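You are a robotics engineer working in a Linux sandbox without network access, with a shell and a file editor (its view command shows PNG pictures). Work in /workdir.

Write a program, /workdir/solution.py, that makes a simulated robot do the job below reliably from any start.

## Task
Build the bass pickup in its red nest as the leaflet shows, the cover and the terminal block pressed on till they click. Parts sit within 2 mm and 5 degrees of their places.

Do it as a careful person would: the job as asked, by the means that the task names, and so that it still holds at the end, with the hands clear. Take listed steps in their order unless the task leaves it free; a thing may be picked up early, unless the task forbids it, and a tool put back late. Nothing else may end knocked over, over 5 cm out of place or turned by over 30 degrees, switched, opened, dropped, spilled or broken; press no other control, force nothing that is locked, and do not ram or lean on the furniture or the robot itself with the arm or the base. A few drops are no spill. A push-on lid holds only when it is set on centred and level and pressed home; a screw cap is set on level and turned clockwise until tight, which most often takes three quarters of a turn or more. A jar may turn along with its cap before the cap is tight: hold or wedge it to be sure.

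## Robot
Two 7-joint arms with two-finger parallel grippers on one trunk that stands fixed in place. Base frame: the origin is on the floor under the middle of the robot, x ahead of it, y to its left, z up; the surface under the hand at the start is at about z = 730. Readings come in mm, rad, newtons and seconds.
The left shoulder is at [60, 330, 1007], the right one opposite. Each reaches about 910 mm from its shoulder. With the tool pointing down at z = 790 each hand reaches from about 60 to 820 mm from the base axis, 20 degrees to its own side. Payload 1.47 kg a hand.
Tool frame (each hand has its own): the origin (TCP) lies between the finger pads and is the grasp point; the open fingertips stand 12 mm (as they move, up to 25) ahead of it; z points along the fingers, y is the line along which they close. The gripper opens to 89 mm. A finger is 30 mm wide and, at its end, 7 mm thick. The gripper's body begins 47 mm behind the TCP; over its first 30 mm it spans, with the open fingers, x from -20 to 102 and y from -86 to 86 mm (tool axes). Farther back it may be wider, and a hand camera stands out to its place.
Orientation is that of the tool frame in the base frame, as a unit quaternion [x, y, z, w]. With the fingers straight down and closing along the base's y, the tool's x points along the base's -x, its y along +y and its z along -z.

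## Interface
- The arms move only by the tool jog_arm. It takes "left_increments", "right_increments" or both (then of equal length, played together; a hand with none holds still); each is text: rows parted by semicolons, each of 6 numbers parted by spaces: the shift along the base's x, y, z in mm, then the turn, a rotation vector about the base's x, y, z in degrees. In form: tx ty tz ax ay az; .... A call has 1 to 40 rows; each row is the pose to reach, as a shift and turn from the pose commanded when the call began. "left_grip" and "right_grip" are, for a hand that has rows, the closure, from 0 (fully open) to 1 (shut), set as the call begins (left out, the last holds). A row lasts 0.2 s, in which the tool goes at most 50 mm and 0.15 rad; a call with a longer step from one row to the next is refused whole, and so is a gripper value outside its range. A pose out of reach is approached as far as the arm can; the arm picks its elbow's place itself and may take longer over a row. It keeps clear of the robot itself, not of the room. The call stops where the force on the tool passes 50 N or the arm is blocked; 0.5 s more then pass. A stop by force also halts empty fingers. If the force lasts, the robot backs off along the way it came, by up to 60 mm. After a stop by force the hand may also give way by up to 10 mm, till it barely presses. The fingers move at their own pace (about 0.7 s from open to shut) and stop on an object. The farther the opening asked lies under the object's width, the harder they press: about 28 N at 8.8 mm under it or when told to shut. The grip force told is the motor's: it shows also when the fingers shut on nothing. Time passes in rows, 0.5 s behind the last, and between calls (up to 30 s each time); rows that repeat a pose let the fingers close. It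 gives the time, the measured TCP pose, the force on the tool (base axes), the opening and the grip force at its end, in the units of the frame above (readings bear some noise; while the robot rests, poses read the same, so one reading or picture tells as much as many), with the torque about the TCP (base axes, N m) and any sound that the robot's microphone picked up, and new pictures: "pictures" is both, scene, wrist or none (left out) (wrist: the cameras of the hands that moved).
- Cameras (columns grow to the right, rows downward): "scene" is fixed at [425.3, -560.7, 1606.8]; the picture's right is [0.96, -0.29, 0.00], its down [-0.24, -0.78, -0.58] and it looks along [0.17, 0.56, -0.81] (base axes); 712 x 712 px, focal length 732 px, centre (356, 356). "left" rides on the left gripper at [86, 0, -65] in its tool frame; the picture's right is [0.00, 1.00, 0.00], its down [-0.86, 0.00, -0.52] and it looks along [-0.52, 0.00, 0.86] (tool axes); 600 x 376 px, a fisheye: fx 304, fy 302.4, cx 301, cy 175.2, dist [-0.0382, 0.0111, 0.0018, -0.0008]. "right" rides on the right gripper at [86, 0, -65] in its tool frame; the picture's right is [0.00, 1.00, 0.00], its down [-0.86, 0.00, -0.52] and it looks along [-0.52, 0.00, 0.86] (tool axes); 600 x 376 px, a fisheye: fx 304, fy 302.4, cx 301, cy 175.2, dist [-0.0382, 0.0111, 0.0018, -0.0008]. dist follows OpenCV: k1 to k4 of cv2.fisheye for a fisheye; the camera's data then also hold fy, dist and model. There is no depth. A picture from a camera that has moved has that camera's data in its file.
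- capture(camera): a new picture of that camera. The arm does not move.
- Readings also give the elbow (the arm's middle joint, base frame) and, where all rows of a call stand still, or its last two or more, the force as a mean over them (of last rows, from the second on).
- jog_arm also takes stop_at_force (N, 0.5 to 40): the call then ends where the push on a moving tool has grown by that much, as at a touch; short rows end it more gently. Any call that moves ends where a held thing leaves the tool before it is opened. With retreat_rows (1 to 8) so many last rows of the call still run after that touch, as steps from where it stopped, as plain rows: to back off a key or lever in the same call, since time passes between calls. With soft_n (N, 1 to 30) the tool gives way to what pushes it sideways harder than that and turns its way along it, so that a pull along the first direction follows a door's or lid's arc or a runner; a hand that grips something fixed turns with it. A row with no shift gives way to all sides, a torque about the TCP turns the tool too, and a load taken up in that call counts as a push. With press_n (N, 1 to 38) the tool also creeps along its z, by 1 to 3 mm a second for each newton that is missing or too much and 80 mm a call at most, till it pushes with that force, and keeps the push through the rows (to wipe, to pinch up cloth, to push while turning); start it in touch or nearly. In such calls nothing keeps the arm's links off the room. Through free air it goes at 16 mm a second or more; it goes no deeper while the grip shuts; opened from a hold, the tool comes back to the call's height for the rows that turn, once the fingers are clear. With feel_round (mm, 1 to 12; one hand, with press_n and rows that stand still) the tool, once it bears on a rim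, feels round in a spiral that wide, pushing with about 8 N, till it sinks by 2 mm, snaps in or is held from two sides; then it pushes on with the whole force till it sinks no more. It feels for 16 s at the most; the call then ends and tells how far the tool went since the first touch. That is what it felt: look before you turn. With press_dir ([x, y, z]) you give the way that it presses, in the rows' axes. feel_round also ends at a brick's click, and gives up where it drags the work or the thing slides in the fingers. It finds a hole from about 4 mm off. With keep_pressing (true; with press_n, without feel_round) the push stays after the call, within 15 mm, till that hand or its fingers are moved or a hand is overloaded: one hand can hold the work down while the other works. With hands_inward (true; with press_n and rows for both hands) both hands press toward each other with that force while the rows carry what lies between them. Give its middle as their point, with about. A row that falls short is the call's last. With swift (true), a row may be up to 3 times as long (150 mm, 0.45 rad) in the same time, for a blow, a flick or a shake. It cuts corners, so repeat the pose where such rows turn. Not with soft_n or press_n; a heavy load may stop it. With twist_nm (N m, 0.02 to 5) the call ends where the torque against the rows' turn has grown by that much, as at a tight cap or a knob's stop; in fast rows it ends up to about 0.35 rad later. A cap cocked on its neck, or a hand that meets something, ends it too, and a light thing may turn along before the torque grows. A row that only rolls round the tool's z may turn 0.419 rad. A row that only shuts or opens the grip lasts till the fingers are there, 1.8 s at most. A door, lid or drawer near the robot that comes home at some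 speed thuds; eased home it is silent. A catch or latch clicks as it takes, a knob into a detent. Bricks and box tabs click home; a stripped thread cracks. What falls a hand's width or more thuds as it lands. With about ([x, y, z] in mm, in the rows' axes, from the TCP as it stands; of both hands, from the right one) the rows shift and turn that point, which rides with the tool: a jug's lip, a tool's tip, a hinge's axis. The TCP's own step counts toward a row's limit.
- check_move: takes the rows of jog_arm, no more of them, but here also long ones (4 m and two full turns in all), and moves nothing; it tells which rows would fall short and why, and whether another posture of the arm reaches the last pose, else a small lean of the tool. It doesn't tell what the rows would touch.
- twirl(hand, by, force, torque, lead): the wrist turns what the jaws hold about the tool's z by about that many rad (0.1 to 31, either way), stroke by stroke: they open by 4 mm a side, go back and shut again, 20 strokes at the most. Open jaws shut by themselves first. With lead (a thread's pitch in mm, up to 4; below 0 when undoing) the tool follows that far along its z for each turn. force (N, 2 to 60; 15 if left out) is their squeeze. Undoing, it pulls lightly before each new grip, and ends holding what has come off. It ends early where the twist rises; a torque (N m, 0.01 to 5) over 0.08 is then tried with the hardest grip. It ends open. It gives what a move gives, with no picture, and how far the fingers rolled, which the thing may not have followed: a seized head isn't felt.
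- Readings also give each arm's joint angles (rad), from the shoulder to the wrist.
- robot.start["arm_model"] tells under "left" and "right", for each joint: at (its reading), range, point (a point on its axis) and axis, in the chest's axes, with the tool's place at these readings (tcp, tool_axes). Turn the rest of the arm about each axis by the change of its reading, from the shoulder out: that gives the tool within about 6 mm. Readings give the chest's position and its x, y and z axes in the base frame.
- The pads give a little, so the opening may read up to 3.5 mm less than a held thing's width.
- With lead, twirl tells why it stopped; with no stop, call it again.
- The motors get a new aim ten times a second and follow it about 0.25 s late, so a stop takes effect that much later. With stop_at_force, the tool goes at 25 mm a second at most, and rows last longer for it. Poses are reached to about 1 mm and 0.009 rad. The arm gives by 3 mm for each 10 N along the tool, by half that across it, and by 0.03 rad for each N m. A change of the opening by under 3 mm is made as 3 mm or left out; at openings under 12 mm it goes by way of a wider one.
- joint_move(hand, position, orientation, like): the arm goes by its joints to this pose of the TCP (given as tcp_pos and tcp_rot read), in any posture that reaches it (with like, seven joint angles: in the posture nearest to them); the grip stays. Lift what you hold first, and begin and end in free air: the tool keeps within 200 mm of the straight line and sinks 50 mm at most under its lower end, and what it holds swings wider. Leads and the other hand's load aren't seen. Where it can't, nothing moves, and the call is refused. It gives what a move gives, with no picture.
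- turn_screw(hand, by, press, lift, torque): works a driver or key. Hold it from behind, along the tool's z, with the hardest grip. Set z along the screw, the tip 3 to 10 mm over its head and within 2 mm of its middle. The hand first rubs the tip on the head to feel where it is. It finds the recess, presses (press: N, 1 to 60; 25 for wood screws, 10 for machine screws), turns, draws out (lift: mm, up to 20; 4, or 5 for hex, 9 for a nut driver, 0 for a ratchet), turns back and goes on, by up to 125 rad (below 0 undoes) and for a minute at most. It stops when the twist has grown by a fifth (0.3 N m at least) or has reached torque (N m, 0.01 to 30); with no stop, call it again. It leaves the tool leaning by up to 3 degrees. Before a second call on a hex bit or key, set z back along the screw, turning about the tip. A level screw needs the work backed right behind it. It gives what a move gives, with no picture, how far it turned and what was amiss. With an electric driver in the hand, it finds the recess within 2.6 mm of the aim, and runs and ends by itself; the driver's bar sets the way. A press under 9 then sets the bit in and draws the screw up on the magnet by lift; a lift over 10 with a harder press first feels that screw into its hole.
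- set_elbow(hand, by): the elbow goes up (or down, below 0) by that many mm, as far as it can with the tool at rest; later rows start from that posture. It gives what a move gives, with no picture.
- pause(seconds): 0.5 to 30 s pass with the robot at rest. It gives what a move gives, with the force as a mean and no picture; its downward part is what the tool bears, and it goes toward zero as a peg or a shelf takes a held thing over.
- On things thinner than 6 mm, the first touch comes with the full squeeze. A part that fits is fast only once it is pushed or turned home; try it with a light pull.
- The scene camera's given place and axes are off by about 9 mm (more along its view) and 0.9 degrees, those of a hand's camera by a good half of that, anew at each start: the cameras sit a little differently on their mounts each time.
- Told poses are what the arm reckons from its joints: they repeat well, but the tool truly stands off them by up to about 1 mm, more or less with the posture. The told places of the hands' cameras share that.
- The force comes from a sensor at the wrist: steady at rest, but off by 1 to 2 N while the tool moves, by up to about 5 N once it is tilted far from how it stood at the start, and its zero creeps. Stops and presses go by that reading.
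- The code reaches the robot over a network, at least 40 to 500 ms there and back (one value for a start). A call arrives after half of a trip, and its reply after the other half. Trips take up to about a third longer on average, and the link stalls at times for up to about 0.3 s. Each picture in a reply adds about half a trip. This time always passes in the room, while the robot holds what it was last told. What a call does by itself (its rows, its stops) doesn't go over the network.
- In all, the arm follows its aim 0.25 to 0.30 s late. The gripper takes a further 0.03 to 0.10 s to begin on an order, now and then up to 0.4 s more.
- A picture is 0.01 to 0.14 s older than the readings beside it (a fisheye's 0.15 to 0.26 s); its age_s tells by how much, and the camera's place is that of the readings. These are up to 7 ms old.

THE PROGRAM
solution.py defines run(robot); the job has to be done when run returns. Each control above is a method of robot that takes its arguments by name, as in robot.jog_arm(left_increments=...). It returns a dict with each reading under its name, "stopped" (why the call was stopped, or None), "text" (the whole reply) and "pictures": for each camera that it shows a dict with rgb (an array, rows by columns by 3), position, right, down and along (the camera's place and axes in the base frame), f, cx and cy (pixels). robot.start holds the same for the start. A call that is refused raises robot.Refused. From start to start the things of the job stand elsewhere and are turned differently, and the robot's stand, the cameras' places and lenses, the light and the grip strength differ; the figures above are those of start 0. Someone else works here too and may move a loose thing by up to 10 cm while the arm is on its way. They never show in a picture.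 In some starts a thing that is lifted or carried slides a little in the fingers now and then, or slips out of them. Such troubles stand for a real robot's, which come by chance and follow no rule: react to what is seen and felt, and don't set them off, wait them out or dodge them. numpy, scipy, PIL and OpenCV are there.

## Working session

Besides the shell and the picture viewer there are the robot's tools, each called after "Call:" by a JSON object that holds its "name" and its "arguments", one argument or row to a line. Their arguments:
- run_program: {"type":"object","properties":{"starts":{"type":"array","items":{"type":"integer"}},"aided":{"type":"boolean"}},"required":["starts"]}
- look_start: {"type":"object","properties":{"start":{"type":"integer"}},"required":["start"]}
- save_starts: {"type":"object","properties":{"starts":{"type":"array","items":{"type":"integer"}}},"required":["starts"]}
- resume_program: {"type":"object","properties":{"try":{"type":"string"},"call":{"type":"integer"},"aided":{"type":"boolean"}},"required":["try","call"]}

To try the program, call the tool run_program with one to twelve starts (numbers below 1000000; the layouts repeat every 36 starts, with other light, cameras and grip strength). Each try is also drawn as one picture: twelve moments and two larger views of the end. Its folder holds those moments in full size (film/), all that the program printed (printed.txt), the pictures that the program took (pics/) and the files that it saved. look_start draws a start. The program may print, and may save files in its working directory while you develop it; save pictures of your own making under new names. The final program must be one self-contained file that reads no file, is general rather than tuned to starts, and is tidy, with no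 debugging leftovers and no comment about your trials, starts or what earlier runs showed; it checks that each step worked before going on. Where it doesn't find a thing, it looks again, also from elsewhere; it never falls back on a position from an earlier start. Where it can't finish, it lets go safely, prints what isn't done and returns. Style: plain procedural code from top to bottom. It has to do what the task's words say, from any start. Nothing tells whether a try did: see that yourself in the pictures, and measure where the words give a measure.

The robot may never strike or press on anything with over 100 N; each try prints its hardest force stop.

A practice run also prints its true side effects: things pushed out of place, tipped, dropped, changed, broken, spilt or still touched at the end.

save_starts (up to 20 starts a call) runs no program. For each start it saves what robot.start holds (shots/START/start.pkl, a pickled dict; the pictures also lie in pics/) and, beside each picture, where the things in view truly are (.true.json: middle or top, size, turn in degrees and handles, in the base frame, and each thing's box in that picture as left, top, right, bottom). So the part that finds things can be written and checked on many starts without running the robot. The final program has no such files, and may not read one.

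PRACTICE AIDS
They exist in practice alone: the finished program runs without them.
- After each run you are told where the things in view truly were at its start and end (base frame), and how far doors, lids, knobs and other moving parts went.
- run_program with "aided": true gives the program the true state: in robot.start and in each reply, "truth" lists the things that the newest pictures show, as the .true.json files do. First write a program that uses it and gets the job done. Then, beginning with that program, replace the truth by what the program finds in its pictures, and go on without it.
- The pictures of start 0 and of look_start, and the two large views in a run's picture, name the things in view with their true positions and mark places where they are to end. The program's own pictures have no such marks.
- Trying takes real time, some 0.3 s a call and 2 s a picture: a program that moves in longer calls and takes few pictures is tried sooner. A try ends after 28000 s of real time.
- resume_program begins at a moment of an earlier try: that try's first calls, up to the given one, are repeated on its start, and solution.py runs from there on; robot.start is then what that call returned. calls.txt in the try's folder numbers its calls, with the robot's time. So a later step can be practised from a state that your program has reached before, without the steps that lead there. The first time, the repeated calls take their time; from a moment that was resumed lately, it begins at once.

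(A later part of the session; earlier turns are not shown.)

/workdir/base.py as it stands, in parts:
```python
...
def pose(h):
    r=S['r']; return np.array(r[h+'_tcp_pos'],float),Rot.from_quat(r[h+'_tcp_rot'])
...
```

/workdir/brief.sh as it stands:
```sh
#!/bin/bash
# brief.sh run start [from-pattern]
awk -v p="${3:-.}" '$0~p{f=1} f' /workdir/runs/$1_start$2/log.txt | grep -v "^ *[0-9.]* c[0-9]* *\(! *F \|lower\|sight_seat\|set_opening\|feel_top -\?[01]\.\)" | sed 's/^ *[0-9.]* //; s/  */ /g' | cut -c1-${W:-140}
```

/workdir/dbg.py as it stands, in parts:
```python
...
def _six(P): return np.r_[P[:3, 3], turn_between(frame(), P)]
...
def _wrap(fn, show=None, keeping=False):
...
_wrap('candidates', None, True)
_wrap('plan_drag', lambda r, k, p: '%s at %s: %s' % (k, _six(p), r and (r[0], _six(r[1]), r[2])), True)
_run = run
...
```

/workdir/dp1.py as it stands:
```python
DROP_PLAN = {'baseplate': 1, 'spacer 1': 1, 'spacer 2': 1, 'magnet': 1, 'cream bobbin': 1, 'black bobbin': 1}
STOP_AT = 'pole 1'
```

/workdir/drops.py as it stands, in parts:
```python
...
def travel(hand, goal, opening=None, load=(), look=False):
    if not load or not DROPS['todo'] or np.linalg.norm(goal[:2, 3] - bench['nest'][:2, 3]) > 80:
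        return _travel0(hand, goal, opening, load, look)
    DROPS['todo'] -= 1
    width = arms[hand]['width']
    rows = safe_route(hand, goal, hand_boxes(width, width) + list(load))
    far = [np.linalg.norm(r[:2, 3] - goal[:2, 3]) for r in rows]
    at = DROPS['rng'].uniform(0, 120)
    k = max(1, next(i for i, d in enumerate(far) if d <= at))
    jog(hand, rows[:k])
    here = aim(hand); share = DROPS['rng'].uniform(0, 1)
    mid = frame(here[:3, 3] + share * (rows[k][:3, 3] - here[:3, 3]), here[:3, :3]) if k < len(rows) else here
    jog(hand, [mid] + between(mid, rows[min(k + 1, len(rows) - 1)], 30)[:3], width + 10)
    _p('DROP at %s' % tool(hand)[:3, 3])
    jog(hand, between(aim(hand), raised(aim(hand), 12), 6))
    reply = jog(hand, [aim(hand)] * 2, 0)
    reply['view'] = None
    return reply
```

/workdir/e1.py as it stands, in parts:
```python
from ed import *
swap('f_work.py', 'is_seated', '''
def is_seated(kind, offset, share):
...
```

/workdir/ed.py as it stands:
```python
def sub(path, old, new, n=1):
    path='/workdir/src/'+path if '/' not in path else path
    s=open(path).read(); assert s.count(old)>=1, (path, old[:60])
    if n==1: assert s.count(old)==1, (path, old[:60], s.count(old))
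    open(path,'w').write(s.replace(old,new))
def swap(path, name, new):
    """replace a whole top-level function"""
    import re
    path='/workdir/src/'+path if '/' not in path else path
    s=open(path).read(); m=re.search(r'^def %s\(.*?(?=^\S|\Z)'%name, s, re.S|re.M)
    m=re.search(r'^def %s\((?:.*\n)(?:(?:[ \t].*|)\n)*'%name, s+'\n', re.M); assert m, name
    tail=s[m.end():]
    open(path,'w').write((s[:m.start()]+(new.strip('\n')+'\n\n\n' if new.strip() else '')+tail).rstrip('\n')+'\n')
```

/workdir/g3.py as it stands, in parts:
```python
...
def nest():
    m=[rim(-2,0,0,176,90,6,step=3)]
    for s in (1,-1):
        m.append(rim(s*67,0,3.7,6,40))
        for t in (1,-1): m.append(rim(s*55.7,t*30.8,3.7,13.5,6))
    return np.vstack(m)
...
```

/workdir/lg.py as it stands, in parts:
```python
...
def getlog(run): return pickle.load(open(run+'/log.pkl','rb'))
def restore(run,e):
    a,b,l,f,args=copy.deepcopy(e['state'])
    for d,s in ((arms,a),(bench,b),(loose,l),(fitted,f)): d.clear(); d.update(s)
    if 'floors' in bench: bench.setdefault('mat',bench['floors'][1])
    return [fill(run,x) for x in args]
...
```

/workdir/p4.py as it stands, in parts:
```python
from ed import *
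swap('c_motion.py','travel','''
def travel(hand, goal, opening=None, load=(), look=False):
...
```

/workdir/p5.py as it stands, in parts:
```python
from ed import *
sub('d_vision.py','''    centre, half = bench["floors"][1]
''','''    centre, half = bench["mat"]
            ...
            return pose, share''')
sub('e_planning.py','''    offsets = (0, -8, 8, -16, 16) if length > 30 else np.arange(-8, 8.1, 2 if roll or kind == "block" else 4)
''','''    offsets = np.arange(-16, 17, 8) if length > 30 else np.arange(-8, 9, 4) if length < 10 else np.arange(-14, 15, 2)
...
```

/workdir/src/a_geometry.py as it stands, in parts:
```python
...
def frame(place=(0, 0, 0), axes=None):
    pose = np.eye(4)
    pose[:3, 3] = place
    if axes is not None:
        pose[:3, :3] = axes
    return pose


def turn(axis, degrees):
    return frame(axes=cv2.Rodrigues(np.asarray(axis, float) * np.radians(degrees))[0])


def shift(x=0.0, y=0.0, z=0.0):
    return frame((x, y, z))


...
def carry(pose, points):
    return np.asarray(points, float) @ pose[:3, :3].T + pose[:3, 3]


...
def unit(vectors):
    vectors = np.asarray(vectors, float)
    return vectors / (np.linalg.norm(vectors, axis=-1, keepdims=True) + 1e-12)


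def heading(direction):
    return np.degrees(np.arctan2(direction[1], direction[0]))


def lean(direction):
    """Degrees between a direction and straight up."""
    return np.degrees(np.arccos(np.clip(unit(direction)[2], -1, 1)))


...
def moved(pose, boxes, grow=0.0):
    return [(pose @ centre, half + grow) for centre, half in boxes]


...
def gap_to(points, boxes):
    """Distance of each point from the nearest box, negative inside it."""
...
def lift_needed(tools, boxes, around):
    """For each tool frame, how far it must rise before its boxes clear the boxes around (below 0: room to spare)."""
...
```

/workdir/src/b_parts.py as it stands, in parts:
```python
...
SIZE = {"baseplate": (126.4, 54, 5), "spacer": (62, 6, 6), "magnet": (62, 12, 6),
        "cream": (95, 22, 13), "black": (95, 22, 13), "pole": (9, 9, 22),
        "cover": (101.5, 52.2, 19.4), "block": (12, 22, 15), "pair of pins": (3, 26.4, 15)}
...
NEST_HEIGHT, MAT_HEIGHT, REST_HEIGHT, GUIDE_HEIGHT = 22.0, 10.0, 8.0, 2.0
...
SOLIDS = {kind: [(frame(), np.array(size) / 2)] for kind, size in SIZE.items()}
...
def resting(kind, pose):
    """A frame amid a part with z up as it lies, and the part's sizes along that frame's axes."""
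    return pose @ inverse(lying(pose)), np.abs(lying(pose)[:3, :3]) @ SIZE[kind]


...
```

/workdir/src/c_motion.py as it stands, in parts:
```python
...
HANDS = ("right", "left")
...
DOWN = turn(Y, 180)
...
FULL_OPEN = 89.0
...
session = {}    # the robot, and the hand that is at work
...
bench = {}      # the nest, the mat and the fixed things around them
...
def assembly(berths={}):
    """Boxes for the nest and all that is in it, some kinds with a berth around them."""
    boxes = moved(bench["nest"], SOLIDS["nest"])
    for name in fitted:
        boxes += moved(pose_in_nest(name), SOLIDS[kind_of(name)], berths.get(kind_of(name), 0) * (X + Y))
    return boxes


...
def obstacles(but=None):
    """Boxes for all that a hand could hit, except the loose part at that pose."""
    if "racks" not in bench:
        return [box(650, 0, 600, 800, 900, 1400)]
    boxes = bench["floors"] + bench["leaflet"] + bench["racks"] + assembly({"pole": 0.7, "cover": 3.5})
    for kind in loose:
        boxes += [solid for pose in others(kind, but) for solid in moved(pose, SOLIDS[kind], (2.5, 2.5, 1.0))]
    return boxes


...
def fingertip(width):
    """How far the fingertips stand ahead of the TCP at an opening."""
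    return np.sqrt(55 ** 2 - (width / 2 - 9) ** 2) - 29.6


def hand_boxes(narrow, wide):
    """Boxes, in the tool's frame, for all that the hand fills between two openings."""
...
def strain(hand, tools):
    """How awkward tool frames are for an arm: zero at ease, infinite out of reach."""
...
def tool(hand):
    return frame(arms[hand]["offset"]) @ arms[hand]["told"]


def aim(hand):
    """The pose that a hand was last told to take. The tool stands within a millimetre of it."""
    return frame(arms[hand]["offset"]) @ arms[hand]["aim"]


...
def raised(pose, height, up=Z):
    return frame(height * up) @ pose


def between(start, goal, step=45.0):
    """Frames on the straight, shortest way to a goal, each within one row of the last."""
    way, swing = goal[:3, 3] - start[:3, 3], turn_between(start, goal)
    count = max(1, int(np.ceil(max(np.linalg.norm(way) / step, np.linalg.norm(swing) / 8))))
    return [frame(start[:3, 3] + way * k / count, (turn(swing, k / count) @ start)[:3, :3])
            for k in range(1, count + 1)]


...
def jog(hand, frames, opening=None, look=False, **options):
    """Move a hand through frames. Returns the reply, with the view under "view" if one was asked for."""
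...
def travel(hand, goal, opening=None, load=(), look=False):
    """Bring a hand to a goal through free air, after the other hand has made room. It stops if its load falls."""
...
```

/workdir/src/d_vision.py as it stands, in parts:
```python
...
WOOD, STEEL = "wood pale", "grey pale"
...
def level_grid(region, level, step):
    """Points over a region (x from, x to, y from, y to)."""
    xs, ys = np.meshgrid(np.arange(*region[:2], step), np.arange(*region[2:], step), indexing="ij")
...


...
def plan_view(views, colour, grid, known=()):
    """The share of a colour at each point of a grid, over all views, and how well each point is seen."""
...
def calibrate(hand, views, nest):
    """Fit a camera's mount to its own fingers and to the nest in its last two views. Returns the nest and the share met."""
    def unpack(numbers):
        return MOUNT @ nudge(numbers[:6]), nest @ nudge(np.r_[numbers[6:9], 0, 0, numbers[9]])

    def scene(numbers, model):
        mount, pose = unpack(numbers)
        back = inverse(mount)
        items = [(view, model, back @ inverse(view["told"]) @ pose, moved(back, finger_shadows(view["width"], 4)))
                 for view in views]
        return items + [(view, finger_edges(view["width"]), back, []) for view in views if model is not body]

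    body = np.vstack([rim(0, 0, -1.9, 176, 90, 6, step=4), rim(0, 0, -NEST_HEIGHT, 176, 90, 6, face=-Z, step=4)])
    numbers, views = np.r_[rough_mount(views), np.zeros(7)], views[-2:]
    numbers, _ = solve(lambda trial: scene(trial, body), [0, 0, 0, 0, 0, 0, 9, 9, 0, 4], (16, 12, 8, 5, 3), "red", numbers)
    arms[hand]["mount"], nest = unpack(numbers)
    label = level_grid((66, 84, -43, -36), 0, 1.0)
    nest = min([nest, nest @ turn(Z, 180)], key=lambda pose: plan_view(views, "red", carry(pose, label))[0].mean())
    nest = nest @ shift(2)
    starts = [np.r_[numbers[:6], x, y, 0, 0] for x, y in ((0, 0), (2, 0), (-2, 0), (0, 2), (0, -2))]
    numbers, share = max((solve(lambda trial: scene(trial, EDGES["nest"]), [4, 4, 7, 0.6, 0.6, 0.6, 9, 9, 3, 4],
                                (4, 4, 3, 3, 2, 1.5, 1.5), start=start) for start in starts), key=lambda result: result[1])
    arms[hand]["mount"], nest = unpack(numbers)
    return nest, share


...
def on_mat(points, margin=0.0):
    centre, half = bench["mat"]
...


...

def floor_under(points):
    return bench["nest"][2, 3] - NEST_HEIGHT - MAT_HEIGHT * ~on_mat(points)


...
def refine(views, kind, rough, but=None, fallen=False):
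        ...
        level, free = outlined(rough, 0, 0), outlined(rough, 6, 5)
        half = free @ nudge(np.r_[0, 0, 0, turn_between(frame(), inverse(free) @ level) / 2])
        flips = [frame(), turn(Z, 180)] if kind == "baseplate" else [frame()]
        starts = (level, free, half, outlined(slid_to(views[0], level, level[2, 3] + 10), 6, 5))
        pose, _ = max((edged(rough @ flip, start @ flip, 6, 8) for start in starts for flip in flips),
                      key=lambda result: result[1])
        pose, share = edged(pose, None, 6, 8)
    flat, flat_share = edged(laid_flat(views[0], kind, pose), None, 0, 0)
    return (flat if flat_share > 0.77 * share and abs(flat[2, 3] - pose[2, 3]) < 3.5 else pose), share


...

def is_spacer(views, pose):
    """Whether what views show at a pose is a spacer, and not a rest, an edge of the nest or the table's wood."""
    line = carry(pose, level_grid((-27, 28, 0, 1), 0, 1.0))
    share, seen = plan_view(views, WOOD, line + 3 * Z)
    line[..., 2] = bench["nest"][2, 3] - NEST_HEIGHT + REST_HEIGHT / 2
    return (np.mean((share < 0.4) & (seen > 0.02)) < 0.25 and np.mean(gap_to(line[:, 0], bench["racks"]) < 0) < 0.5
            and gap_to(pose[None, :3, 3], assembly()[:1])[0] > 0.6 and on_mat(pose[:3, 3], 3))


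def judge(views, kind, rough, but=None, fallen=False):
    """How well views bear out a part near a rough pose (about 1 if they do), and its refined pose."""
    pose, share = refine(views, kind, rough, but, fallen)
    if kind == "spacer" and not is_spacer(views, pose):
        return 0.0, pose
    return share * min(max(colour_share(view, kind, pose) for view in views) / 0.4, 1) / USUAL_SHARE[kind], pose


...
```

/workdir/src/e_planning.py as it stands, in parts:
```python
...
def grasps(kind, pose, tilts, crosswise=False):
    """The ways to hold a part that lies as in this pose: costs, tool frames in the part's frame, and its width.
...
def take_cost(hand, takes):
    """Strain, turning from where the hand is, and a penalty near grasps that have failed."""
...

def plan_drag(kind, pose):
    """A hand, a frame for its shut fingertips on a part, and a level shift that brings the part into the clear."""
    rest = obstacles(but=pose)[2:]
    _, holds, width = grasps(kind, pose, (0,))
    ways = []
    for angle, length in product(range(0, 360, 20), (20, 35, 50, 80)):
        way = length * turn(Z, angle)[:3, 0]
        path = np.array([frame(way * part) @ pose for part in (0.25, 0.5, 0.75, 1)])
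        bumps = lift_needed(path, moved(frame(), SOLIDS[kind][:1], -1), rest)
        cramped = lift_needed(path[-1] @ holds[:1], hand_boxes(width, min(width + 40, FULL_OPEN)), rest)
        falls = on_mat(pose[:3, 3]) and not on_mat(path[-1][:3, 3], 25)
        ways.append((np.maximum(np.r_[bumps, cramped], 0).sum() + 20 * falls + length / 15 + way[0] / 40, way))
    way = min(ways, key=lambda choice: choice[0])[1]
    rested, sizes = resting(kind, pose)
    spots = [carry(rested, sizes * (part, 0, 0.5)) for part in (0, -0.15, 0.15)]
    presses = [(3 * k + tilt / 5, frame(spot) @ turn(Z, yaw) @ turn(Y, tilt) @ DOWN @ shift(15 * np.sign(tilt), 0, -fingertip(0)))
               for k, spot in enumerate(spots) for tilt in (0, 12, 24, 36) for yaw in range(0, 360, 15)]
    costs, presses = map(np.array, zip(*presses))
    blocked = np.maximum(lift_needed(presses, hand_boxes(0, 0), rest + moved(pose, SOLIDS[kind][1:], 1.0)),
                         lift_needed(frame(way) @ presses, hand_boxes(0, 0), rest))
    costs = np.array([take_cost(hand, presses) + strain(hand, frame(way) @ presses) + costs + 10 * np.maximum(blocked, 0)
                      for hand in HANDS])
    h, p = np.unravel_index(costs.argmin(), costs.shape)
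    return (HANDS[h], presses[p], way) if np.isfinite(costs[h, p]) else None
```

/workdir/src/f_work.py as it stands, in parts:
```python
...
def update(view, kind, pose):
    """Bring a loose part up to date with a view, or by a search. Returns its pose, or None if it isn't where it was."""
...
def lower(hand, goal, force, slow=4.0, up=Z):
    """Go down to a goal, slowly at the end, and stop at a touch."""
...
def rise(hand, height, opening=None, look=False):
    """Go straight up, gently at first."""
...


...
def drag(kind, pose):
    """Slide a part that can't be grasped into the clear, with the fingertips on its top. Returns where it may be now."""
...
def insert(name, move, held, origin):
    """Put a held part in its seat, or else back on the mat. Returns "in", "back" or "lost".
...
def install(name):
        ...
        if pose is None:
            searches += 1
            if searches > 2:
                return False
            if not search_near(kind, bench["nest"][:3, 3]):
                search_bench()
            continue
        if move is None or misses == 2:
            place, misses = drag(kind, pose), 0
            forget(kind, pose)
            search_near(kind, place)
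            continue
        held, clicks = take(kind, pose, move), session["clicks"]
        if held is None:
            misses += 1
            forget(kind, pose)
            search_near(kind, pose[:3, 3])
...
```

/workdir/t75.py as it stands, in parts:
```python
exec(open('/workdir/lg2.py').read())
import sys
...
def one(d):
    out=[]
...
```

```bash
cd /workdir && python3 - <<'EOF'
import sys; sys.path.insert(0,'/workdir')
from ed import *
swap('e_planning.py','plan_drag','''
def plan_push(kind, pose):
    """A hand, a frame for its shut fingertips behind a part, and a level shift that shoves the part into the clear."""
    rest, shut = obstacles(but=pose), hand_boxes(0, 0)
    _, holds, width = grasps(kind, pose, (0,))
    rested, sizes = resting(kind, pose)
    ways = list(product((11, 19, 27), (0, 4, -4), range(0, 360, 90), (0, 15, 30)))
    fingers = np.array([shift(-back, aside) @ turn(Z, spin) @ turn(Y, tilt) @ DOWN @ shift(15 * np.sign(tilt), 0, -fingertip(0))
                        for back, aside, spin, tilt in ways])
    best = (np.inf, None)
    for quarter, length in product(range(4), (30, 60, 90, 120)):
        facing = frame(pose[:3, 3]) @ turn(Z, heading(rested[:3, 1]) - 90 + 90 * quarter)
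        tips = facing @ shift(-sizes[quarter % 2] / 2) @ fingers
        steps = [frame(facing[:3, 0] * length * part) for part in (0.25, 0.5, 0.75, 1)]
        path = steps @ shift(*-6 * facing[:3, 0]) @ pose
        bumps = lift_needed(path, moved(frame(), SOLIDS[kind][:1], -2), rest[2:])
        cramped = lift_needed(path[-1] @ holds[:1], hand_boxes(width, min(width + 24, FULL_OPEN)), rest[2:])
        falls = on_mat(pose[:3, 3]) and not on_mat(path[-1][:3, 3], 25)
        cost = np.maximum(np.r_[bumps, cramped], 0).sum() + 20 * falls + length / 20 + length * facing[0, 0] / 60
        if cost >= best[0]:
            continue
        blocked = np.max([lift_needed(tips, shut, rest + moved(pose, SOLIDS[kind], 1.0)),
                          *[lift_needed(step @ tips, shut, rest) for step in steps]], 0) > 0
        for hand in HANDS:
            costs = np.where(blocked, np.inf, cost + np.abs(ways) @ (0.1, 0.2, 0, 0.1) + take_cost(hand, tips)
                             + strain(hand, steps[-1] @ tips))
            if costs.min() < best[0]:
                best = (costs.min(), (hand, tips[costs.argmin()], steps[-1]))
    return best[1]
''')
swap('f_work.py','drag','''
def push(kind, pose):
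    """Shove a part that can't be grasped into the clear. Returns where it may be now."""
    planned = plan_push(kind, pose)
    if planned is None:
        return pose[:3, 3]
    hand, tips, step = planned
    session["failed"].append(tips)
    travel(hand, raised(tips, 25), 0)
    if lower(hand, tips, 2, 12)["stopped"]:
        rise(hand, 1.5)
    jog(hand, between(aim(hand), step @ aim(hand), 4), stop_at_force=6)
    place = (pose + tool(hand) - tips)[:3, 3]
    jog(hand, between(aim(hand), frame(-5 * unit(step[:3, 3])) @ aim(hand), 3))
    rise(hand, 32)
    return place
''')
sub('f_work.py','drag(kind, pose), 0','push(kind, pose), 0')
sub('/workdir/dbg.py',"_wrap('plan_drag', lambda r, k, p: '%s at %s: %s' % (k, _six(p), r and (r[0], _six(r[1]), r[2])), True)",
 "_wrap('plan_push', lambda r, k, p: '%s %s: %s' % (k, p[:3, 3], r and (r[0], r[1][:3, 3].round(), r[2][:2, 3].round())), True)")
swap('d_vision.py','is_spacer','''
def is_spacer(views, pose):
    """Whether what views show at a pose is a spacer, and not a rest or the table's wood beside the mat."""
    line = carry(pose, level_grid((-27, 28, 0, 1), 0, 1.0))
    share, seen = plan_view(views, WOOD, line + 3 * Z)
    line[..., 2] = bench["nest"][2, 3] - NEST_HEIGHT + REST_HEIGHT / 2
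    return (np.mean((share < 0.4) & (seen > 0.02)) < 0.25 and np.mean(gap_to(line[:, 0], bench["racks"]) < 0) < 0.5
            and on_mat(pose[:3, 3], 3))
''')
sub('d_vision.py','''    if kind == "spacer" and not is_spacer(views, pose):''','''    if sinks_by(kind, pose) > 2.5 or (kind == "spacer" and not is_spacer(views, pose)):''')
sub('d_vision.py','''def floor_under(points):
    return bench["nest"][2, 3] - NEST_HEIGHT - MAT_HEIGHT * ~on_mat(points)
''','''def floor_under(points, margin=0.0):
    return bench["nest"][2, 3] - NEST_HEIGHT - MAT_HEIGHT * ~on_mat(points, margin)


def sinks_by(kind, pose):
    """How deep a part at a pose would at least be in the table, the mat or the nest."""
    spine = carry(pose, np.linspace(-0.4, 0.4, 7)[:, None] * SIZE[kind] * X)
    return min(SIZE[kind]) / 2 - min(np.min(spine[:, 2] - floor_under(spine, 12)), gap_to(spine, assembly()[:1]).min())
''')
sub('d_vision.py','''                      key=lambda result: result[1])
    return max((pose @ turn(X, bank)''','''                      key=lambda result: result[1] - 0.1 * max(sinks_by(kind, result[0]) - 2, 0))
    return max((pose @ turn(X, bank)''')
sub('d_vision.py','''    return (flat if flat_share > 0.77 * share and abs(flat[2, 3] - pose[2, 3]) < 3.5 else pose), share
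''','''    sunk = pose[2, 3] < floor_under(pose[:3, 3], 15) + resting(kind, pose)[1][2] / 2 - 0.5
    return (flat if (sunk or flat_share > 0.77 * share) and abs(flat[2, 3] - pose[2, 3]) < 3.5 + sunk else pose), share
''')
EOF
timeout 570 python3 t75.py 025 026; cat > t76.py <<'EOF'
exec(open('/workdir/lg2.py').read())
import time
for d in sorted(glob.glob('/workdir/runs/01[8]_*')+glob.glob('/workdir/runs/02[56]*')):
    n=0
    for e in getlog(d):
        if e['fn']=='plan_drag' and n<2:
            n+=1; k,P=restore(d,e); session.update(failed=[],hand=e['hand']); t=time.time(); r=plan_push(k,P)
            print(d[-12:],k,P[:3,3].round(),'yaw %.0f'%heading(P[:3,0]),'nest',bench['nest'][:2,3].round(),r and (r[0],(r[1]-P)[:3,3].round(),round(lean(-r[1][:3,2])),r[2][:2,3].round()),'%.1fs'%(time.time()-t))
EOF
python3 t76.py | sed 's/array//g; s/  */ /g'
```

```text
Counter({('hit', 'hit'): 97, ('rej', 'rej'): 33, ('GHOST', 'GHOST'): 5, ('miss', 'hit'): 5, ('miss', 'miss'): 5, ('rej', 'hit'): 4, ('rej', 'GHOST'): 4, ('GHOST', 'hit'): 4, ('GHOST', 'miss'): 3, ('hit', 'miss'): 2, ('GHOST', 'rej'): 1, ('miss', 'GHOST'): 1})
GHOST GHOST 025_start216 129 spacer 0.91 4.4
hit miss 025_start217 375 black 0.5 1.0
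hit miss 025_start217 431 black 0.43 2.9
GHOST GHOST 025_start220 142 spacer 1.13 6.5
rej GHOST 025_start220 182 spacer 1.18 5.7
GHOST GHOST 025_start222 281 spacer 0.79 4.4
rej GHOST 025_start222 287 spacer 1.14 4.9
miss GHOST 025_start222 301 spacer 0.87 11.2
GHOST GHOST 025_start222 303 spacer 1.01 7.4
rej GHOST 025_start222 307 spacer 1.1 5.1
rej GHOST 025_start222 309 spacer 1.11 8.7
miss miss 026_start220 318 cream 0.45 5.7
GHOST GHOST 026_start220 367 black 0.56 7.1
GHOST miss 026_start220 376 black 0.48 11.6
miss miss 026_start220 380 black 0.45 7.1
GHOST miss 026_start220 387 black 0.0 15.0
miss miss 026_start220 391 black 0.44 8.3
GHOST miss 026_start220 406 black 0.0 10.8
miss miss 026_start220 410 black 0.46 0.6
miss miss 026_start220 416 black 0.49 6.8
018_start216 spacer [ 621. -121. 741.] yaw 165 nest [702. -77.] ('right', ([ 4., 13., 25.]), 0, ([ -8., -29.])) 0.1s
018_start217 magnet [641. 8. 762.] yaw -179 nest [652. 73.] ('left', ([-50., -9., 28.]), 15, ([30., 1.])) 0.2s
018_start217 magnet [641. 10. 766.] yaw 180 nest [652. 73.] ('left', ([ 42., -12., 28.]), 15, ([-120., 1.])) 0.1s
018_start219 magnet [655. 36. 762.] yaw -178 nest [652. -27.] ('right', ([58., 7., 29.]), 30, ([-30., -1.])) 0.2s
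018_start219 magnet [641. -90. 762.] yaw -179 nest [652. -27.] ('right', ([-66., -1., 28.]), 15, ([30., 0.])) 0.2s
018_start220 baseplate [504. 1. 743.] yaw 56 nest [ 703. -127.] ('right', ([42., 61., 25.]), 0, ([-17., -25.])) 0.1s
018_start220 baseplate [489. 5. 742.] yaw 49 nest [ 703. -127.] ('right', ([-49., -56., 25.]), 0, ([20., 23.])) 0.1s
018_start222 spacer [674. -12. 777.] yaw 89 nest [653. -27.] ('right', ([14., -0., 25.]), 0, ([-30., 0.])) 0.1s
018_start222 spacer [618. 266. 749.] yaw 89 nest [653. -27.] ('left', ([14., -0., 25.]), 0, ([-30., 0.])) 0.1s
025_start217 magnet [696. 463. 743.] yaw 86 nest [652. 73.] None 0.3s
025_start217 black [641. 83. 778.] yaw 90 nest [652. 73.] ('left', ([-4., 59., 25.]), 0, ([ -1., -120.])) 0.2s
025_start222 spacer [611. -13. 763.] yaw 111 nest [652. -27.] ('right', ([-25., 3., 28.]), 15, ([28., 11.])) 0.2s
025_start222 spacer [598. -14. 743.] yaw 91 nest [652. -27.] ('left', ([-9., 42., 28.]), 15, ([ 0., -30.])) 0.2s
026_start217 black [639. 118. 778.] yaw 84 nest [652. 73.] ('left', ([-10., -66., 25.]), 0, ([ 11., 119.])) 0.1s
026_start220 magnet [702. -21. 746.] yaw 176 nest [ 703. -127.] ('right', ([50., -3., 28.]), 15, ([-90., 6.])) 0.1s
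026_start220 black [644. -90. 753.] yaw 85 nest [ 703. -127.] ('right', ([ -4., -66., 25.]), 0, ([ 7., 120.])) 0.1s
026_start229 black [635. -74. 744.] yaw 90 nest [ 702. -127.] ('right', ([-22., -0., 25.]), 0, ([30., 0.])) 0.2s
026_start229 black [634. -75. 743.] yaw 91 nest [ 702. -127.] ('right', ([-22., -0., 25.]), 0, ([30., 0.])) 0.2s
```

```bash
cd /workdir && python3 - <<'EOF'
import sys; sys.path.insert(0,'/workdir')
from ed import *
sub('e_planning.py','''        bumps = lift_needed(path, moved(frame(), SOLIDS[kind][:1], -2), rest[2:])
        cramped = lift_needed(path[-1] @ holds[:1], hand_boxes(width, min(width + 24, FULL_OPEN)), rest[2:])
        falls = on_mat(pose[:3, 3]) and not on_mat(path[-1][:3, 3], 25)
        cost = np.maximum(np.r_[bumps, cramped], 0).sum() + 20 * falls + length / 20 + length * facing[0, 0] / 60
''','''        bumps = [lift_needed(path, moved(frame(), SOLIDS[kind][:1], -2), boxes).max() for boxes in (rest[2:], fixed)]
        cramped = lift_needed(path[-1] @ holds[:1], hand_boxes(width, min(width + 24, FULL_OPEN)), fixed)[0]
        falls = on_mat(pose[:3, 3]) and not on_mat(path[-1][:3, 3], 25)
        cost = np.maximum([*bumps, cramped, falls], 0) @ (0.5, 3, 1, 20) + length / 20 + length * facing[0, 0] / 60
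''')
sub('e_planning.py','''    rest, shut = obstacles(but=pose), hand_boxes(0, 0)
''','''    rest, fixed, shut = obstacles(but=pose), bench["leaflet"] + bench["racks"] + assembly(), hand_boxes(0, 0)
''')
EOF
python3 t76.py | sed 's/array//g; s/  */ /g' | tail -9;  ./brief.sh 026 220 "install spacer 2" | grep -v "sight_held\|examine" | head -42
```

```text
025_start217 magnet [696. 463. 743.] yaw 86 nest [652. 73.] None 0.3s
025_start217 black [641. 83. 778.] yaw 90 nest [652. 73.] ('left', ([-4., 59., 25.]), 0, ([ -1., -120.])) 0.2s
025_start222 spacer [611. -13. 763.] yaw 111 nest [652. -27.] ('left', ([-29., 42., 28.]), 15, ([ 32., -84.])) 0.2s
025_start222 spacer [598. -14. 743.] yaw 91 nest [652. -27.] ('left', ([-9., 42., 28.]), 15, ([ 0., -30.])) 0.2s
026_start217 black [639. 118. 778.] yaw 84 nest [652. 73.] ('left', ([-10., -66., 25.]), 0, ([ 11., 119.])) 0.1s
026_start220 magnet [702. -21. 746.] yaw 176 nest [ 703. -127.] ('right', ([50., -3., 28.]), 15, ([-90., 6.])) 0.1s
026_start220 black [644. -90. 753.] yaw 85 nest [ 703. -127.] ('right', ([ -4., -66., 25.]), 0, ([ 7., 120.])) 0.1s
026_start229 black [635. -74. 744.] yaw 90 nest [ 702. -127.] ('right', ([ 0., -66., 25.]), 0, ([-0., 90.])) 0.1s
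026_start229 black [634. -75. 743.] yaw 91 nest [ 702. -127.] ('right', ([ 1., -66., 25.]), 0, ([-1., 90.])) 0.1s
c220 install spacer 2 True ==========
c229 take magnet right tilt 14 cost 3.5 drop 0.1 open 22 seat True w 12.0 
c231 DROP at [ 703.24 -114.83 825.9 ]
c233 insert magnet lost
c236 sight_fitted magnet #236 [-0.52 -0.46 -3.76 -0.45 0.85 -0.58] 0.05
c237 sight_fitted magnet #237 [-1.62 1.96 0.12 -1.51 1.32 -0.81] 0.05
c240 judge magnet [706.1 -20.99 745.09 3.87 123.01 127.16] 1.10
c240 search_near magnet True [706.1 -20.99 745.09 3.87 123.01 127.16]
c240 check magnet NOT SEATED
c248 take magnet right tilt 0 cost 4.0 drop 0.4 open 16 seat False w 16.0 FAILED
c251 judge magnet [ 706.16 -20.62 746.02 -4.19 -125.33 125.33] 0.96
c251 search_near magnet True [ 706.16 -20.62 746.02 -4.19 -125.33 125.33]
c259 take magnet right tilt -0 cost 4.2 drop 0.4 open 16 seat False w 16.0 FAILED
c262 judge magnet [706.25 -20.95 746.02 4.36 125.25 125.25] 1.15
c262 search_near magnet True [706.25 -20.95 746.02 4.36 125.25 125.25]
c263 plan_drag magnet at [702.28 -20.8 746.02 4.06 125.39 125.39]: ('right', array([ 711.5 , -18.33, 779.26, -175.96, -23.17, -18.49]), arra
c270 judge magnet [706.1 -11.54 743.02 0. 0. 176.46] 0.96
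c270 search_near magnet True [706.1 -11.54 743.02 0. 0. 176.46]
c279 take magnet right tilt 7 cost 2.1 drop 0.1 open 22 seat True w 12.0 
c284 ! it sank and bears again, or is held from two sides {'l went since the first touch': [-0.1, -0.7, -2.3]} F [0.1 0.7 1.8] w 12.0
c284 feel_in magnet True [ 0.51 -0.19 0.64] drop 0.1
c288 sight_fitted magnet #288 [0.83 0.71 0.43 3.2 0.26 0.26] 0.69
c288 install magnet True ==========
c295 take cream left tilt 20 cost 7.4 drop 0.0 open 32 seat False w 22.0 
c301 set_down cream True
c308 take cream right tilt -0 cost 0.1 drop 0.0 open 32 seat True w 22.0 
c310 DROP at [ 714.74 -117.83 821.7 ]
c312 insert cream bobbin lost
c314 sight_fitted cream bobbin #314 [ 0.1 1.46 8.61 -0.26 0.39 0.03] 0.25
c315 sight_fitted cream bobbin #315 [-0.23 0.33 -0.82 -0.05 -1.66 0.34] 0.08
c318 judge cream [ 697.21 -103.47 778.51 -51.95 -45.49 64.3 ] 0.45
c320 search_near cream False 
c320 check cream bobbin NOT SEATED
c323 judge cream [ 694.1 -104.53 782.92 24.88 13.12 75.06] 0.97
c323 search_near cream True [ 694.1 -104.53 782.92 24.88 13.12 75.06]
c329 take cream right tilt 33 cost 9.2 drop 0.0 open 32 seat True w 22.0 
c334 ! it sank and bears again, or is held from two sides {'l went since the first touch': [-0.3, -0.2, -10.0]} F [-1.8 0. 1.4] w 22.0
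c334 feel_in cream bobbin True [-0.24 -0.42 -0.07] drop 0.0
c337 sight_fitted cream bobbin #337 [ 0.32 -0.55 -0.03 0.11 0.58 0.16] 0.93
c337 install cream bobbin True ==========
c344 take black left tilt -0 cost 3.9 drop 0.0 open 32 seat False w 22.0 
c350 set_down black True
```

```bash
cd /workdir && python3 - <<'EOF'
import sys; sys.path.insert(0,'/workdir')
from ed import *
sub('c_motion.py','''    boxes = bench["floors"] + bench["leaflet"] + bench["racks"] + assembly({"pole": 0.7, "cover": 3.5})
''','''    boxes = bench["floors"] + bench["leaflet"] + bench["racks"] + assembly({"pole": 0.7, "cover": 3.5})
    boxes += moved(bench["nest"], SOLIDS["nest"][:1], (1.5, 1.5, 0))
''')
sub('/workdir/drops.py','''    jog(hand, rows[:k])
''','''    reply = jog(hand, rows[:k])
    if reply['stopped']: return reply
''')
EOF
./mk.sh dbg.py drops.py dp1.py; cat summ.py | head -30
```

```text
2082 solution.py
# one line per part from the logs
import sys,re,glob
for d in sys.argv[1:]:
    print('==',d); line=''
    for l in open(d+'/log.txt'):
        t=l[:7].strip(); b=l[7:].strip(); b=b.split(' ',1)[1].strip() if ' ' in b else b
        f=lambda s:[float(x) for x in re.findall(r'-?\d+\.?\d*',s)]
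        br=re.findall(r'\[([^\]]*)\]',b)
        if b.startswith('take'):
            w=b.split(); line+=' T(%s t%s c%s%s%s)'%(w[2][0],w[4],w[6],'' if w[12]=='True' else ' stage',' FAIL' if 'FAILED' in b else '')
        elif b.startswith('examine'): line+=' xNONE' if 'NONE' in b else ' x' if max(map(abs,f(br[1])))<4 else ' xMOVED'
        elif b.startswith('sight_held'): v=f(br[0]); line+=' h%s'%b.split()[-1][1:]+('(%.1f,%.1f,%.1f)'%(v[0],v[2],v[4]) if max(abs(v[0]),abs(v[2]),abs(v[4]))>1.5 else '')
        elif b.startswith('feel_top'): line+=' top'+b.split()[1]
        elif b.startswith('set_opening'): line+=' w'+b.split()[-1]
        elif b.startswith('lower'): line+=' v%s%.1f'%('T' if 'touch' in b else '',f(br[0])[2])
        elif b.startswith('!'):
            if 'first touch' in b: line+=' feel[%s]%s'%(br[0].replace(' ',''),'' if 'sank' in b else '?'+b[1:30].split('{')[0].strip())
            elif 'heard' not in b: line+=' !'+b[1:60].split(' F ')[0].strip()+'!'
            if 'heard' in b: line+=' HEARD-'+re.search(r"heard': '([^']*)",b).group(1)
        elif b.startswith('feel_in'): v=f(br[0]); line+=' %s(%.1f,%.1f,%.1f/%s)'%('in' if 'True' in b else 'NOTIN',*v,b.split()[-1])
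        elif b.startswith('sight_fitted'): v=f(br[0]); line+=' fit(%.1f,%.1f,%.1f;%.1f,%.1f)%s'%(*v[:5],b.split()[-1][1:])
        elif b.startswith('install'): print(t.split('.')[0],b[8:-11].replace(' True','').replace(' bobbin',''),':',line); line=''
        elif b.startswith('plan'): line+=' noplan' if not line.endswith('noplan') else ''
        elif b.split()[:1] and b.split()[0] in('search_near','set_down','press_home','insert','check','map_parts','plan_drag','DROP','note','put'): line+=' '+(b[:40] if b[0]!='m' else 'MAP')
        elif 'Error' in l or b.startswith('cpu'): print(l.strip()[:200])
```

Call:
{"name": "run_program", "arguments": {
  "starts": [219,220,225,229,231],
  "aided": true
}}

```text
start 219: the program ran to its end; ended at 717 s after 251 calls; force stops 0; side effects: none; picture: runs/027_start219/film.png
truly, at the start (base frame, mm): pickup baseplate middle [467.0, 150.0, 748.0], turned 83.0 degrees; bar magnet middle [627.0, 165.0, 751.0], turned -90.0 degrees; maple spacer middle [617.0, 265.0, 751.0], turned -90.0 degrees; maple spacer middle [657.0, 265.0, 751.0], turned -90.0 degrees; black coil bobbin middle [713.0, 141.0, 746.0], turned -168.0 degrees; cream coil bobbin middle [810.0, 302.0, 746.0], turned 36.0 degrees; pole piece middle [549.0, -254.0, 751.0], turned 31.0 degrees; pole piece middle [703.0, -138.0, 751.0], turned 149.0 degrees; pole piece middle [624.0, -426.0, 751.0], turned 158.0 degrees; pole piece middle [668.0, -332.0, 751.0], turned -105.0 degrees; pole piece middle [516.0, -60.0, 751.0], turned -147.0 degrees; pole piece middle [756.0, -266.0, 751.0], turned 17.0 degrees; pole piece middle [754.0, -78.0, 751.0], turned 129.0 degrees; pole piece middle [492.0, -211.0, 751.0], turned -39.0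 degrees; pickup cover middle [444.0, -128.0, 745.0], turned 66.0 degrees; terminal block middle [569.0, 0.0, 746.0], turned 162.0 degrees
truly, at the end (base frame, mm): pickup baseplate middle [652.0, -27.0, 772.0], turned -90.0 degrees; bar magnet middle [652.0, -17.0, 768.0], turned -90.0 degrees; maple spacer middle [672.0, -17.0, 768.0], turned 90.0 degrees; maple spacer middle [632.0, -17.0, 768.0], turned 90.0 degrees; black coil bobbin middle [640.0, -18.0, 778.0], turned -90.0 degrees; cream coil bobbin middle [664.0, -18.0, 778.0], turned -90.0 degrees; pole piece middle [549.0, -254.0, 751.0], turned 31.0 degrees; pole piece middle [703.0, -138.0, 751.0], turned 149.0 degrees; pole piece middle [624.0, -426.0, 751.0], turned 158.0 degrees; pole piece middle [668.0, -332.0, 751.0], turned -105.0 degrees; pole piece middle [516.0, -60.0, 751.0], turned -147.0 degrees; pole piece middle [756.0, -266.0, 751.0], turned 17.0 degrees; pole piece middle [754.0, -78.0, 751.0], turned 129.0 degrees; pole piece middle [492.0, -211.0, 751.0], turned -39.0 degrees; pickup cover middle [444.0, -128.0, 745.0], turned 66.0 degrees; terminal block middle [572.0, 2.0, 746.0], turned -180.0 degrees
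Had to stop: test ends
Not done: pole 1, pole 2, pole 3, pole 4, pole 5, pole 6, pole 7, pole 8, cover, block

start 220: the program ran to its end; ended at 1499 s after 548 calls; force stops 0; side effects: none; picture: runs/027_start220/film.png
truly, at the start (base frame, mm): pickup baseplate middle [513.0, -3.0, 748.0], turned 64.0 degrees; bar magnet middle [678.0, 65.0, 751.0], turned -90.0 degrees; maple spacer middle [668.0, 165.0, 751.0], turned -90.0 degrees; maple spacer middle [708.0, 165.0, 751.0], turned -90.0 degrees; black coil bobbin middle [662.0, 259.0, 746.0], turned 19.0 degrees; cream coil bobbin middle [817.0, 154.0, 746.0], turned -170.0 degrees; pole piece middle [726.0, -395.0, 751.0], turned -76.0 degrees; pole piece middle [529.0, -170.0, 751.0], turned 19.0 degrees; pole piece middle [490.0, -330.0, 741.0], turned -71.0 degrees; pole piece middle [756.0, -283.0, 751.0], turned -116.0 degrees; pole piece middle [626.0, -102.0, 751.0], turned -164.0 degrees; pole piece middle [684.0, -262.0, 751.0], turned -118.0 degrees; pole piece middle [629.0, -343.0, 751.0], turned 165.0 degrees; pole piece middle [807.0, -201.0, 751.0], turned 167.0 degrees; pickup cover middle [547.0, -423.0, 750.0], turned -17.0 degrees; terminal block middle [716.0, -425.0, 746.0], turned -23.0 degrees
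truly, at the end (base frame, mm): pickup baseplate middle [702.0, -127.0, 772.0], turned -90.0 degrees; bar magnet middle [702.0, -117.0, 768.0], turned 90.0 degrees; maple spacer middle [722.0, -118.0, 768.0], turned 90.0 degrees; maple spacer middle [683.0, -117.0, 768.0], turned -90.0 degrees; black coil bobbin middle [691.0, -118.0, 778.0], turned -90.0 degrees; cream coil bobbin middle [714.0, -117.0, 778.0], turned -90.0 degrees; pole piece middle [726.0, -395.0, 751.0], turned -76.0 degrees; pole piece middle [529.0, -170.0, 751.0], turned 19.0 degrees; pole piece middle [490.0, -330.0, 741.0], turned -71.0 degrees; pole piece middle [756.0, -283.0, 751.0], turned -116.0 degrees; pole piece middle [612.0, -97.0, 745.0], turned -112.0 degrees; pole piece middle [684.0, -262.0, 751.0], turned -118.0 degrees; pole piece middle [629.0, -343.0, 751.0], turned 165.0 degrees; pole piece middle [807.0, -201.0, 751.0], turned 167.0 degrees; pickup cover middle [547.0, -423.0, 750.0], turned -17.0 degrees; terminal block middle [716.0, -425.0, 746.0], turned -23.0 degrees
Had to stop: test ends
Not done: pole 1, pole 2, pole 3, pole 4, pole 5, pole 6, pole 7, pole 8, cover, block

start 225: the program ran to its end; ended at 698 s after 289 calls; force stops 0; side effects: none; picture: runs/027_start225/film.png
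truly, at the start (base frame, mm): pickup baseplate middle [504.0, 167.0, 748.0], turned 13.0 degrees; bar magnet middle [677.0, 115.0, 751.0], turned -90.0 degrees; maple spacer middle [667.0, 215.0, 751.0], turned -90.0 degrees; maple spacer middle [707.0, 215.0, 751.0], turned -90.0 degrees; black coil bobbin middle [752.0, 86.0, 746.0], turned -175.0 degrees; cream coil bobbin middle [894.0, 194.0, 746.0], turned 37.0 degrees; pole piece middle [531.0, -28.0, 751.0], turned 168.0 degrees; pole piece middle [589.0, -5.0, 751.0], turned -47.0 degrees; pole piece middle [624.0, -109.0, 751.0], turned -24.0 degrees; pole piece middle [600.0, -213.0, 751.0], turned -128.0 degrees; pole piece middle [668.0, -193.0, 751.0], turned -53.0 degrees; pole piece middle [708.0, -187.0, 751.0], turned 50.0 degrees; pole piece middle [547.0, -130.0, 751.0], turned -158.0 degrees; pole piece middle [507.0, -219.0, 741.0], turned 5.0 degrees; pickup cover middle [719.0, -474.0, 750.0], turned 154.0 degrees; terminal block middle [604.0, -75.0, 746.0], turned -36.0 degrees
truly, at the end (base frame, mm): pickup baseplate middle [702.0, -77.0, 772.0], turned -90.0 degrees; bar magnet middle [702.0, -67.0, 768.0], turned 90.0 degrees; maple spacer middle [723.0, -67.0, 768.0], turned 90.0 degrees; maple spacer middle [683.0, -67.0, 768.0], turned -90.0 degrees; black coil bobbin middle [691.0, -67.0, 778.0], turned -90.0 degrees; cream coil bobbin middle [713.0, -67.0, 778.0], turned 90.0 degrees; pole piece middle [531.0, -28.0, 751.0], turned 168.0 degrees; pole piece middle [589.0, -5.0, 751.0], turned -47.0 degrees; pole piece middle [624.0, -109.0, 751.0], turned -24.0 degrees; pole piece middle [600.0, -213.0, 751.0], turned -128.0 degrees; pole piece middle [668.0, -193.0,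 751.0], turned -53.0 degrees; pole piece middle [708.0, -187.0, 751.0], turned 50.0 degrees; pole piece middle [547.0, -130.0, 751.0], turned -158.0 degrees; pole piece middle [507.0, -219.0, 741.0], turned 5.0 degrees; pickup cover middle [719.0, -474.0, 750.0], turned 154.0 degrees; terminal block middle [604.0, -75.0, 746.0], turned -36.0 degrees
Had to stop: test ends
Not done: pole 1, pole 2, pole 3, pole 4, pole 5, pole 6, pole 7, pole 8, cover, block

start 229: the program ran to its end; ended at 553 s after 261 calls; force stops 0; side effects: none; picture: runs/027_start229/film.png
truly, at the start (base frame, mm): pickup baseplate middle [617.0, 194.0, 750.0], turned -89.0 degrees; bar magnet middle [677.0, 65.0, 751.0], turned -90.0 degrees; maple spacer middle [667.0, 165.0, 751.0], turned -90.0 degrees; maple spacer middle [707.0, 165.0, 751.0], turned -90.0 degrees; black coil bobbin middle [811.0, 209.0, 746.0], turned 142.0 degrees; cream coil bobbin middle [823.0, 110.0, 746.0], turned -90.0 degrees; pole piece middle [546.0, -269.0, 751.0], turned -108.0 degrees; pole piece middle [771.0, -390.0, 751.0], turned -14.0 degrees; pole piece middle [705.0, -270.0, 751.0], turned -92.0 degrees; pole piece middle [635.0, -198.0, 751.0], turned 111.0 degrees; pole piece middle [620.0, -25.0, 751.0], turned 30.0 degrees; pole piece middle [703.0, -355.0, 751.0], turned -34.0 degrees; pole piece middle [650.0, -277.0, 751.0], turned 23.0 degrees; pole piece middle [778.0, -295.0, 751.0], turned -140.0 degrees; pickup cover middle [525.0, -98.0, 749.0], turned -153.0 degrees; terminal block middle [781.0, -462.0, 746.0], turned 76.0 degrees
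truly, at the end (base frame, mm): pickup baseplate middle [702.0, -127.0, 772.0], turned -90.0 degrees; bar magnet middle [677.0, 65.0, 751.0], turned -90.0 degrees; maple spacer middle [571.0, 0.0, 743.0], turned 0.0 degrees; maple spacer middle [707.0, 165.0, 751.0], turned -90.0 degrees; black coil bobbin middle [811.0, 209.0, 746.0], turned 142.0 degrees; cream coil bobbin middle [823.0, 110.0, 746.0], turned -90.0 degrees; pole piece middle [546.0, -269.0, 751.0], turned -108.0 degrees; pole piece middle [771.0, -390.0, 751.0], turned -14.0 degrees; pole piece middle [705.0, -270.0, 751.0], turned -92.0 degrees; pole piece middle [635.0, -198.0, 751.0], turned 111.0 degrees; pole piece middle [620.0, -25.0, 751.0], turned 30.0 degrees; pole piece middle [703.0, -355.0, 751.0], turned -34.0 degrees; pole piece middle [650.0, -277.0, 751.0], turned 23.0 degrees; pole piece middle [778.0, -295.0, 751.0], turned -140.0 degrees; pickup cover middle [525.0, -98.0, 749.0], turned -153.0 degrees; terminal block middle [781.0, -462.0, 746.0], turned 76.0 degrees
Not done: spacer 1, spacer 2, magnet, cream bobbin, black bobbin, pole 1, pole 2, pole 3, pole 4, pole 5, pole 6, pole 7, pole 8, cover, block

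start 231: the program ran to its end; ended at 665 s after 278 calls; force stops 0; side effects: none; picture: runs/027_start231/film.png
truly, at the start (base frame, mm): pickup baseplate middle [596.0, 387.0, 755.0], turned 118.0 degrees; bar magnet middle [677.0, 265.0, 751.0], turned -90.0 degrees; maple spacer middle [667.0, 365.0, 751.0], turned -90.0 degrees; maple spacer middle [707.0, 365.0, 751.0], turned -90.0 degrees; black coil bobbin middle [519.0, 225.0, 744.0], turned 77.0 degrees; cream coil bobbin middle [845.0, 390.0, 746.0], turned -5.0 degrees; pole piece middle [591.0, 13.0, 751.0], turned -60.0 degrees; pole piece middle [743.0, -286.0, 751.0], turned -150.0 degrees; pole piece middle [512.0, -87.0, 741.0], turned 159.0 degrees; pole piece middle [599.0, -99.0, 751.0], turned 32.0 degrees; pole piece middle [698.0, -78.0, 751.0], turned 115.0 degrees; pole piece middle [608.0, 56.0, 751.0], turned -112.0 degrees; pole piece middle [552.0, -16.0, 751.0], turned -52.0 degrees; pole piece middle [763.0, -77.0, 751.0], turned -136.0 degrees; pickup cover middle [606.0, -201.0, 750.0], turned 93.0 degrees; terminal block middle [798.0, -44.0, 746.0], turned 142.0 degrees
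truly, at the end (base frame, mm): pickup baseplate middle [703.0, 73.0, 772.0], turned -90.0 degrees; black coil bobbin middle [691.0, 84.0, 778.0], turned 90.0 degrees; cream coil bobbin middle [715.0, 83.0, 778.0], turned -90.0 degrees; pole piece middle [591.0, 13.0, 751.0], turned -60.0 degrees; pole piece middle [743.0, -286.0, 751.0], turned -150.0 degrees; pole piece middle [512.0, -87.0, 741.0], turned 159.0 degrees; pole piece middle [599.0, -99.0, 751.0], turned 32.0 degrees; pole piece middle [698.0, -78.0, 751.0], turned 115.0 degrees; pole piece middle [608.0, 56.0, 751.0], turned -112.0 degrees; pole piece middle [552.0, -16.0, 751.0], turned -52.0 degrees; pole piece middle [763.0, -77.0, 751.0], turned -136.0 degrees; pickup cover middle [606.0, -201.0, 750.0], turned 93.0 degrees; terminal block middle [798.0, -44.0, 746.0], turned 142.0 degrees
Had to stop: test ends
Not done: pole 1, pole 2, pole 3, pole 4, pole 5, pole 6, pole 7, pole 8, cover, block
```

```bash
cd /workdir; ./brief.sh 027 229 "install baseplate" | grep -v "sight_held" | head -70
```

```text
c54 install baseplate True ==========
c56 examine spacer #56 [668.94 164.69 750.6 ] d[1.88 1.15 0. ] lean 0
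c64 take spacer left tilt -0 cost 4.4 drop 0.0 open 16 seat False w 5.7 
c70 set_down spacer True
c72 examine spacer #72 [570.09 -1.23 742.6 ] d[-0.09 -1.09 0. ] lean 0
c80 take spacer right tilt -0 cost 1.3 drop 1.0 open 16 seat True w 5.7 
c82 DROP at [683.62 -88.02 821.7 ]
c84 insert spacer 1 lost
c88 judge spacer [634.51 -85.07 742.6 0. 0. 100.18] 1.19
c88 search_near spacer True [634.51 -85.07 742.6 0. 0. 100.18]
c89 examine spacer #89 [633.66 -85.84 742.6 ] d[-0.85 -0.78 0. ] lean 0
c97 take spacer right tilt -0 cost 3.0 drop 1.0 open 16 seat True w 6.5 
c105 set_down spacer True
c106 examine spacer #106 [570.76 0.02 742.6 ] d[ 0.89 -0.24 0. ] lean 90
c114 take spacer right tilt -0 cost 1.3 drop 0.0 open 16 seat False w 6.5 
c122 set_down spacer True
c123 examine spacer #123 [571.45 0.31 742.6 ] d[1.51 0.26 0. ] lean 90
c131 take spacer right tilt -0 cost 1.3 drop 0.0 open 16 seat False w 6.5 
c139 set_down spacer True
c140 examine spacer #140 [571.43 0.06 742.6 ] d[ 1.14 -0.1 0. ] lean 90
c148 take spacer right tilt -0 cost 1.3 drop 0.0 open 16 seat False w 6.5 
c156 set_down spacer True
c157 examine spacer #157 [569.92 1.3 742.6 ] d[0.22 1.23 0. ] lean 90
c165 take spacer right tilt -0 cost 1.4 drop 0.0 open 16 seat False w 6.5 
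c173 set_down spacer True
c174 examine spacer #174 [571.7 0.32 742.6 ] d[1.6 0.38 0. ] lean 90
c182 take spacer right tilt -0 cost 1.3 drop 0.0 open 16 seat False w 6.5 
c190 set_down spacer True
c191 examine spacer #191 [570.35 0.31 742.6 ] d[ 0.43 -0.07 0. ] lean 90
c199 take spacer right tilt -0 cost 1.3 drop 0.0 open 16 seat False w 6.5 
c207 set_down spacer True
c208 examine spacer #208 [571.55 -0.03 742.6 ] d[ 1.24 -0.12 0. ] lean 90
c216 take spacer right tilt -0 cost 1.3 drop 0.0 open 16 seat False w 6.5 
c224 set_down spacer True
c225 examine spacer #225 [571.32 -0.41 742.6 ] d[ 1.4 -0.31 0. ] lean 90
c234 take spacer right tilt -0 cost 1.3 drop 0.0 open 16 seat False w 6.5 
c242 set_down spacer True
c243 examine spacer #243 [570.87 -0.08 742.6 ] d[ 0.89 -0.03 0. ] lean 90
c251 take spacer right tilt -0 cost 1.3 drop 0.0 open 16 seat False w 6.5 
c259 set_down spacer True
c259 install spacer 1 False ==========
c260 cpu 28 elbow (584.0, 6) nest [ 702.18 -126.97 761.6 ]
```

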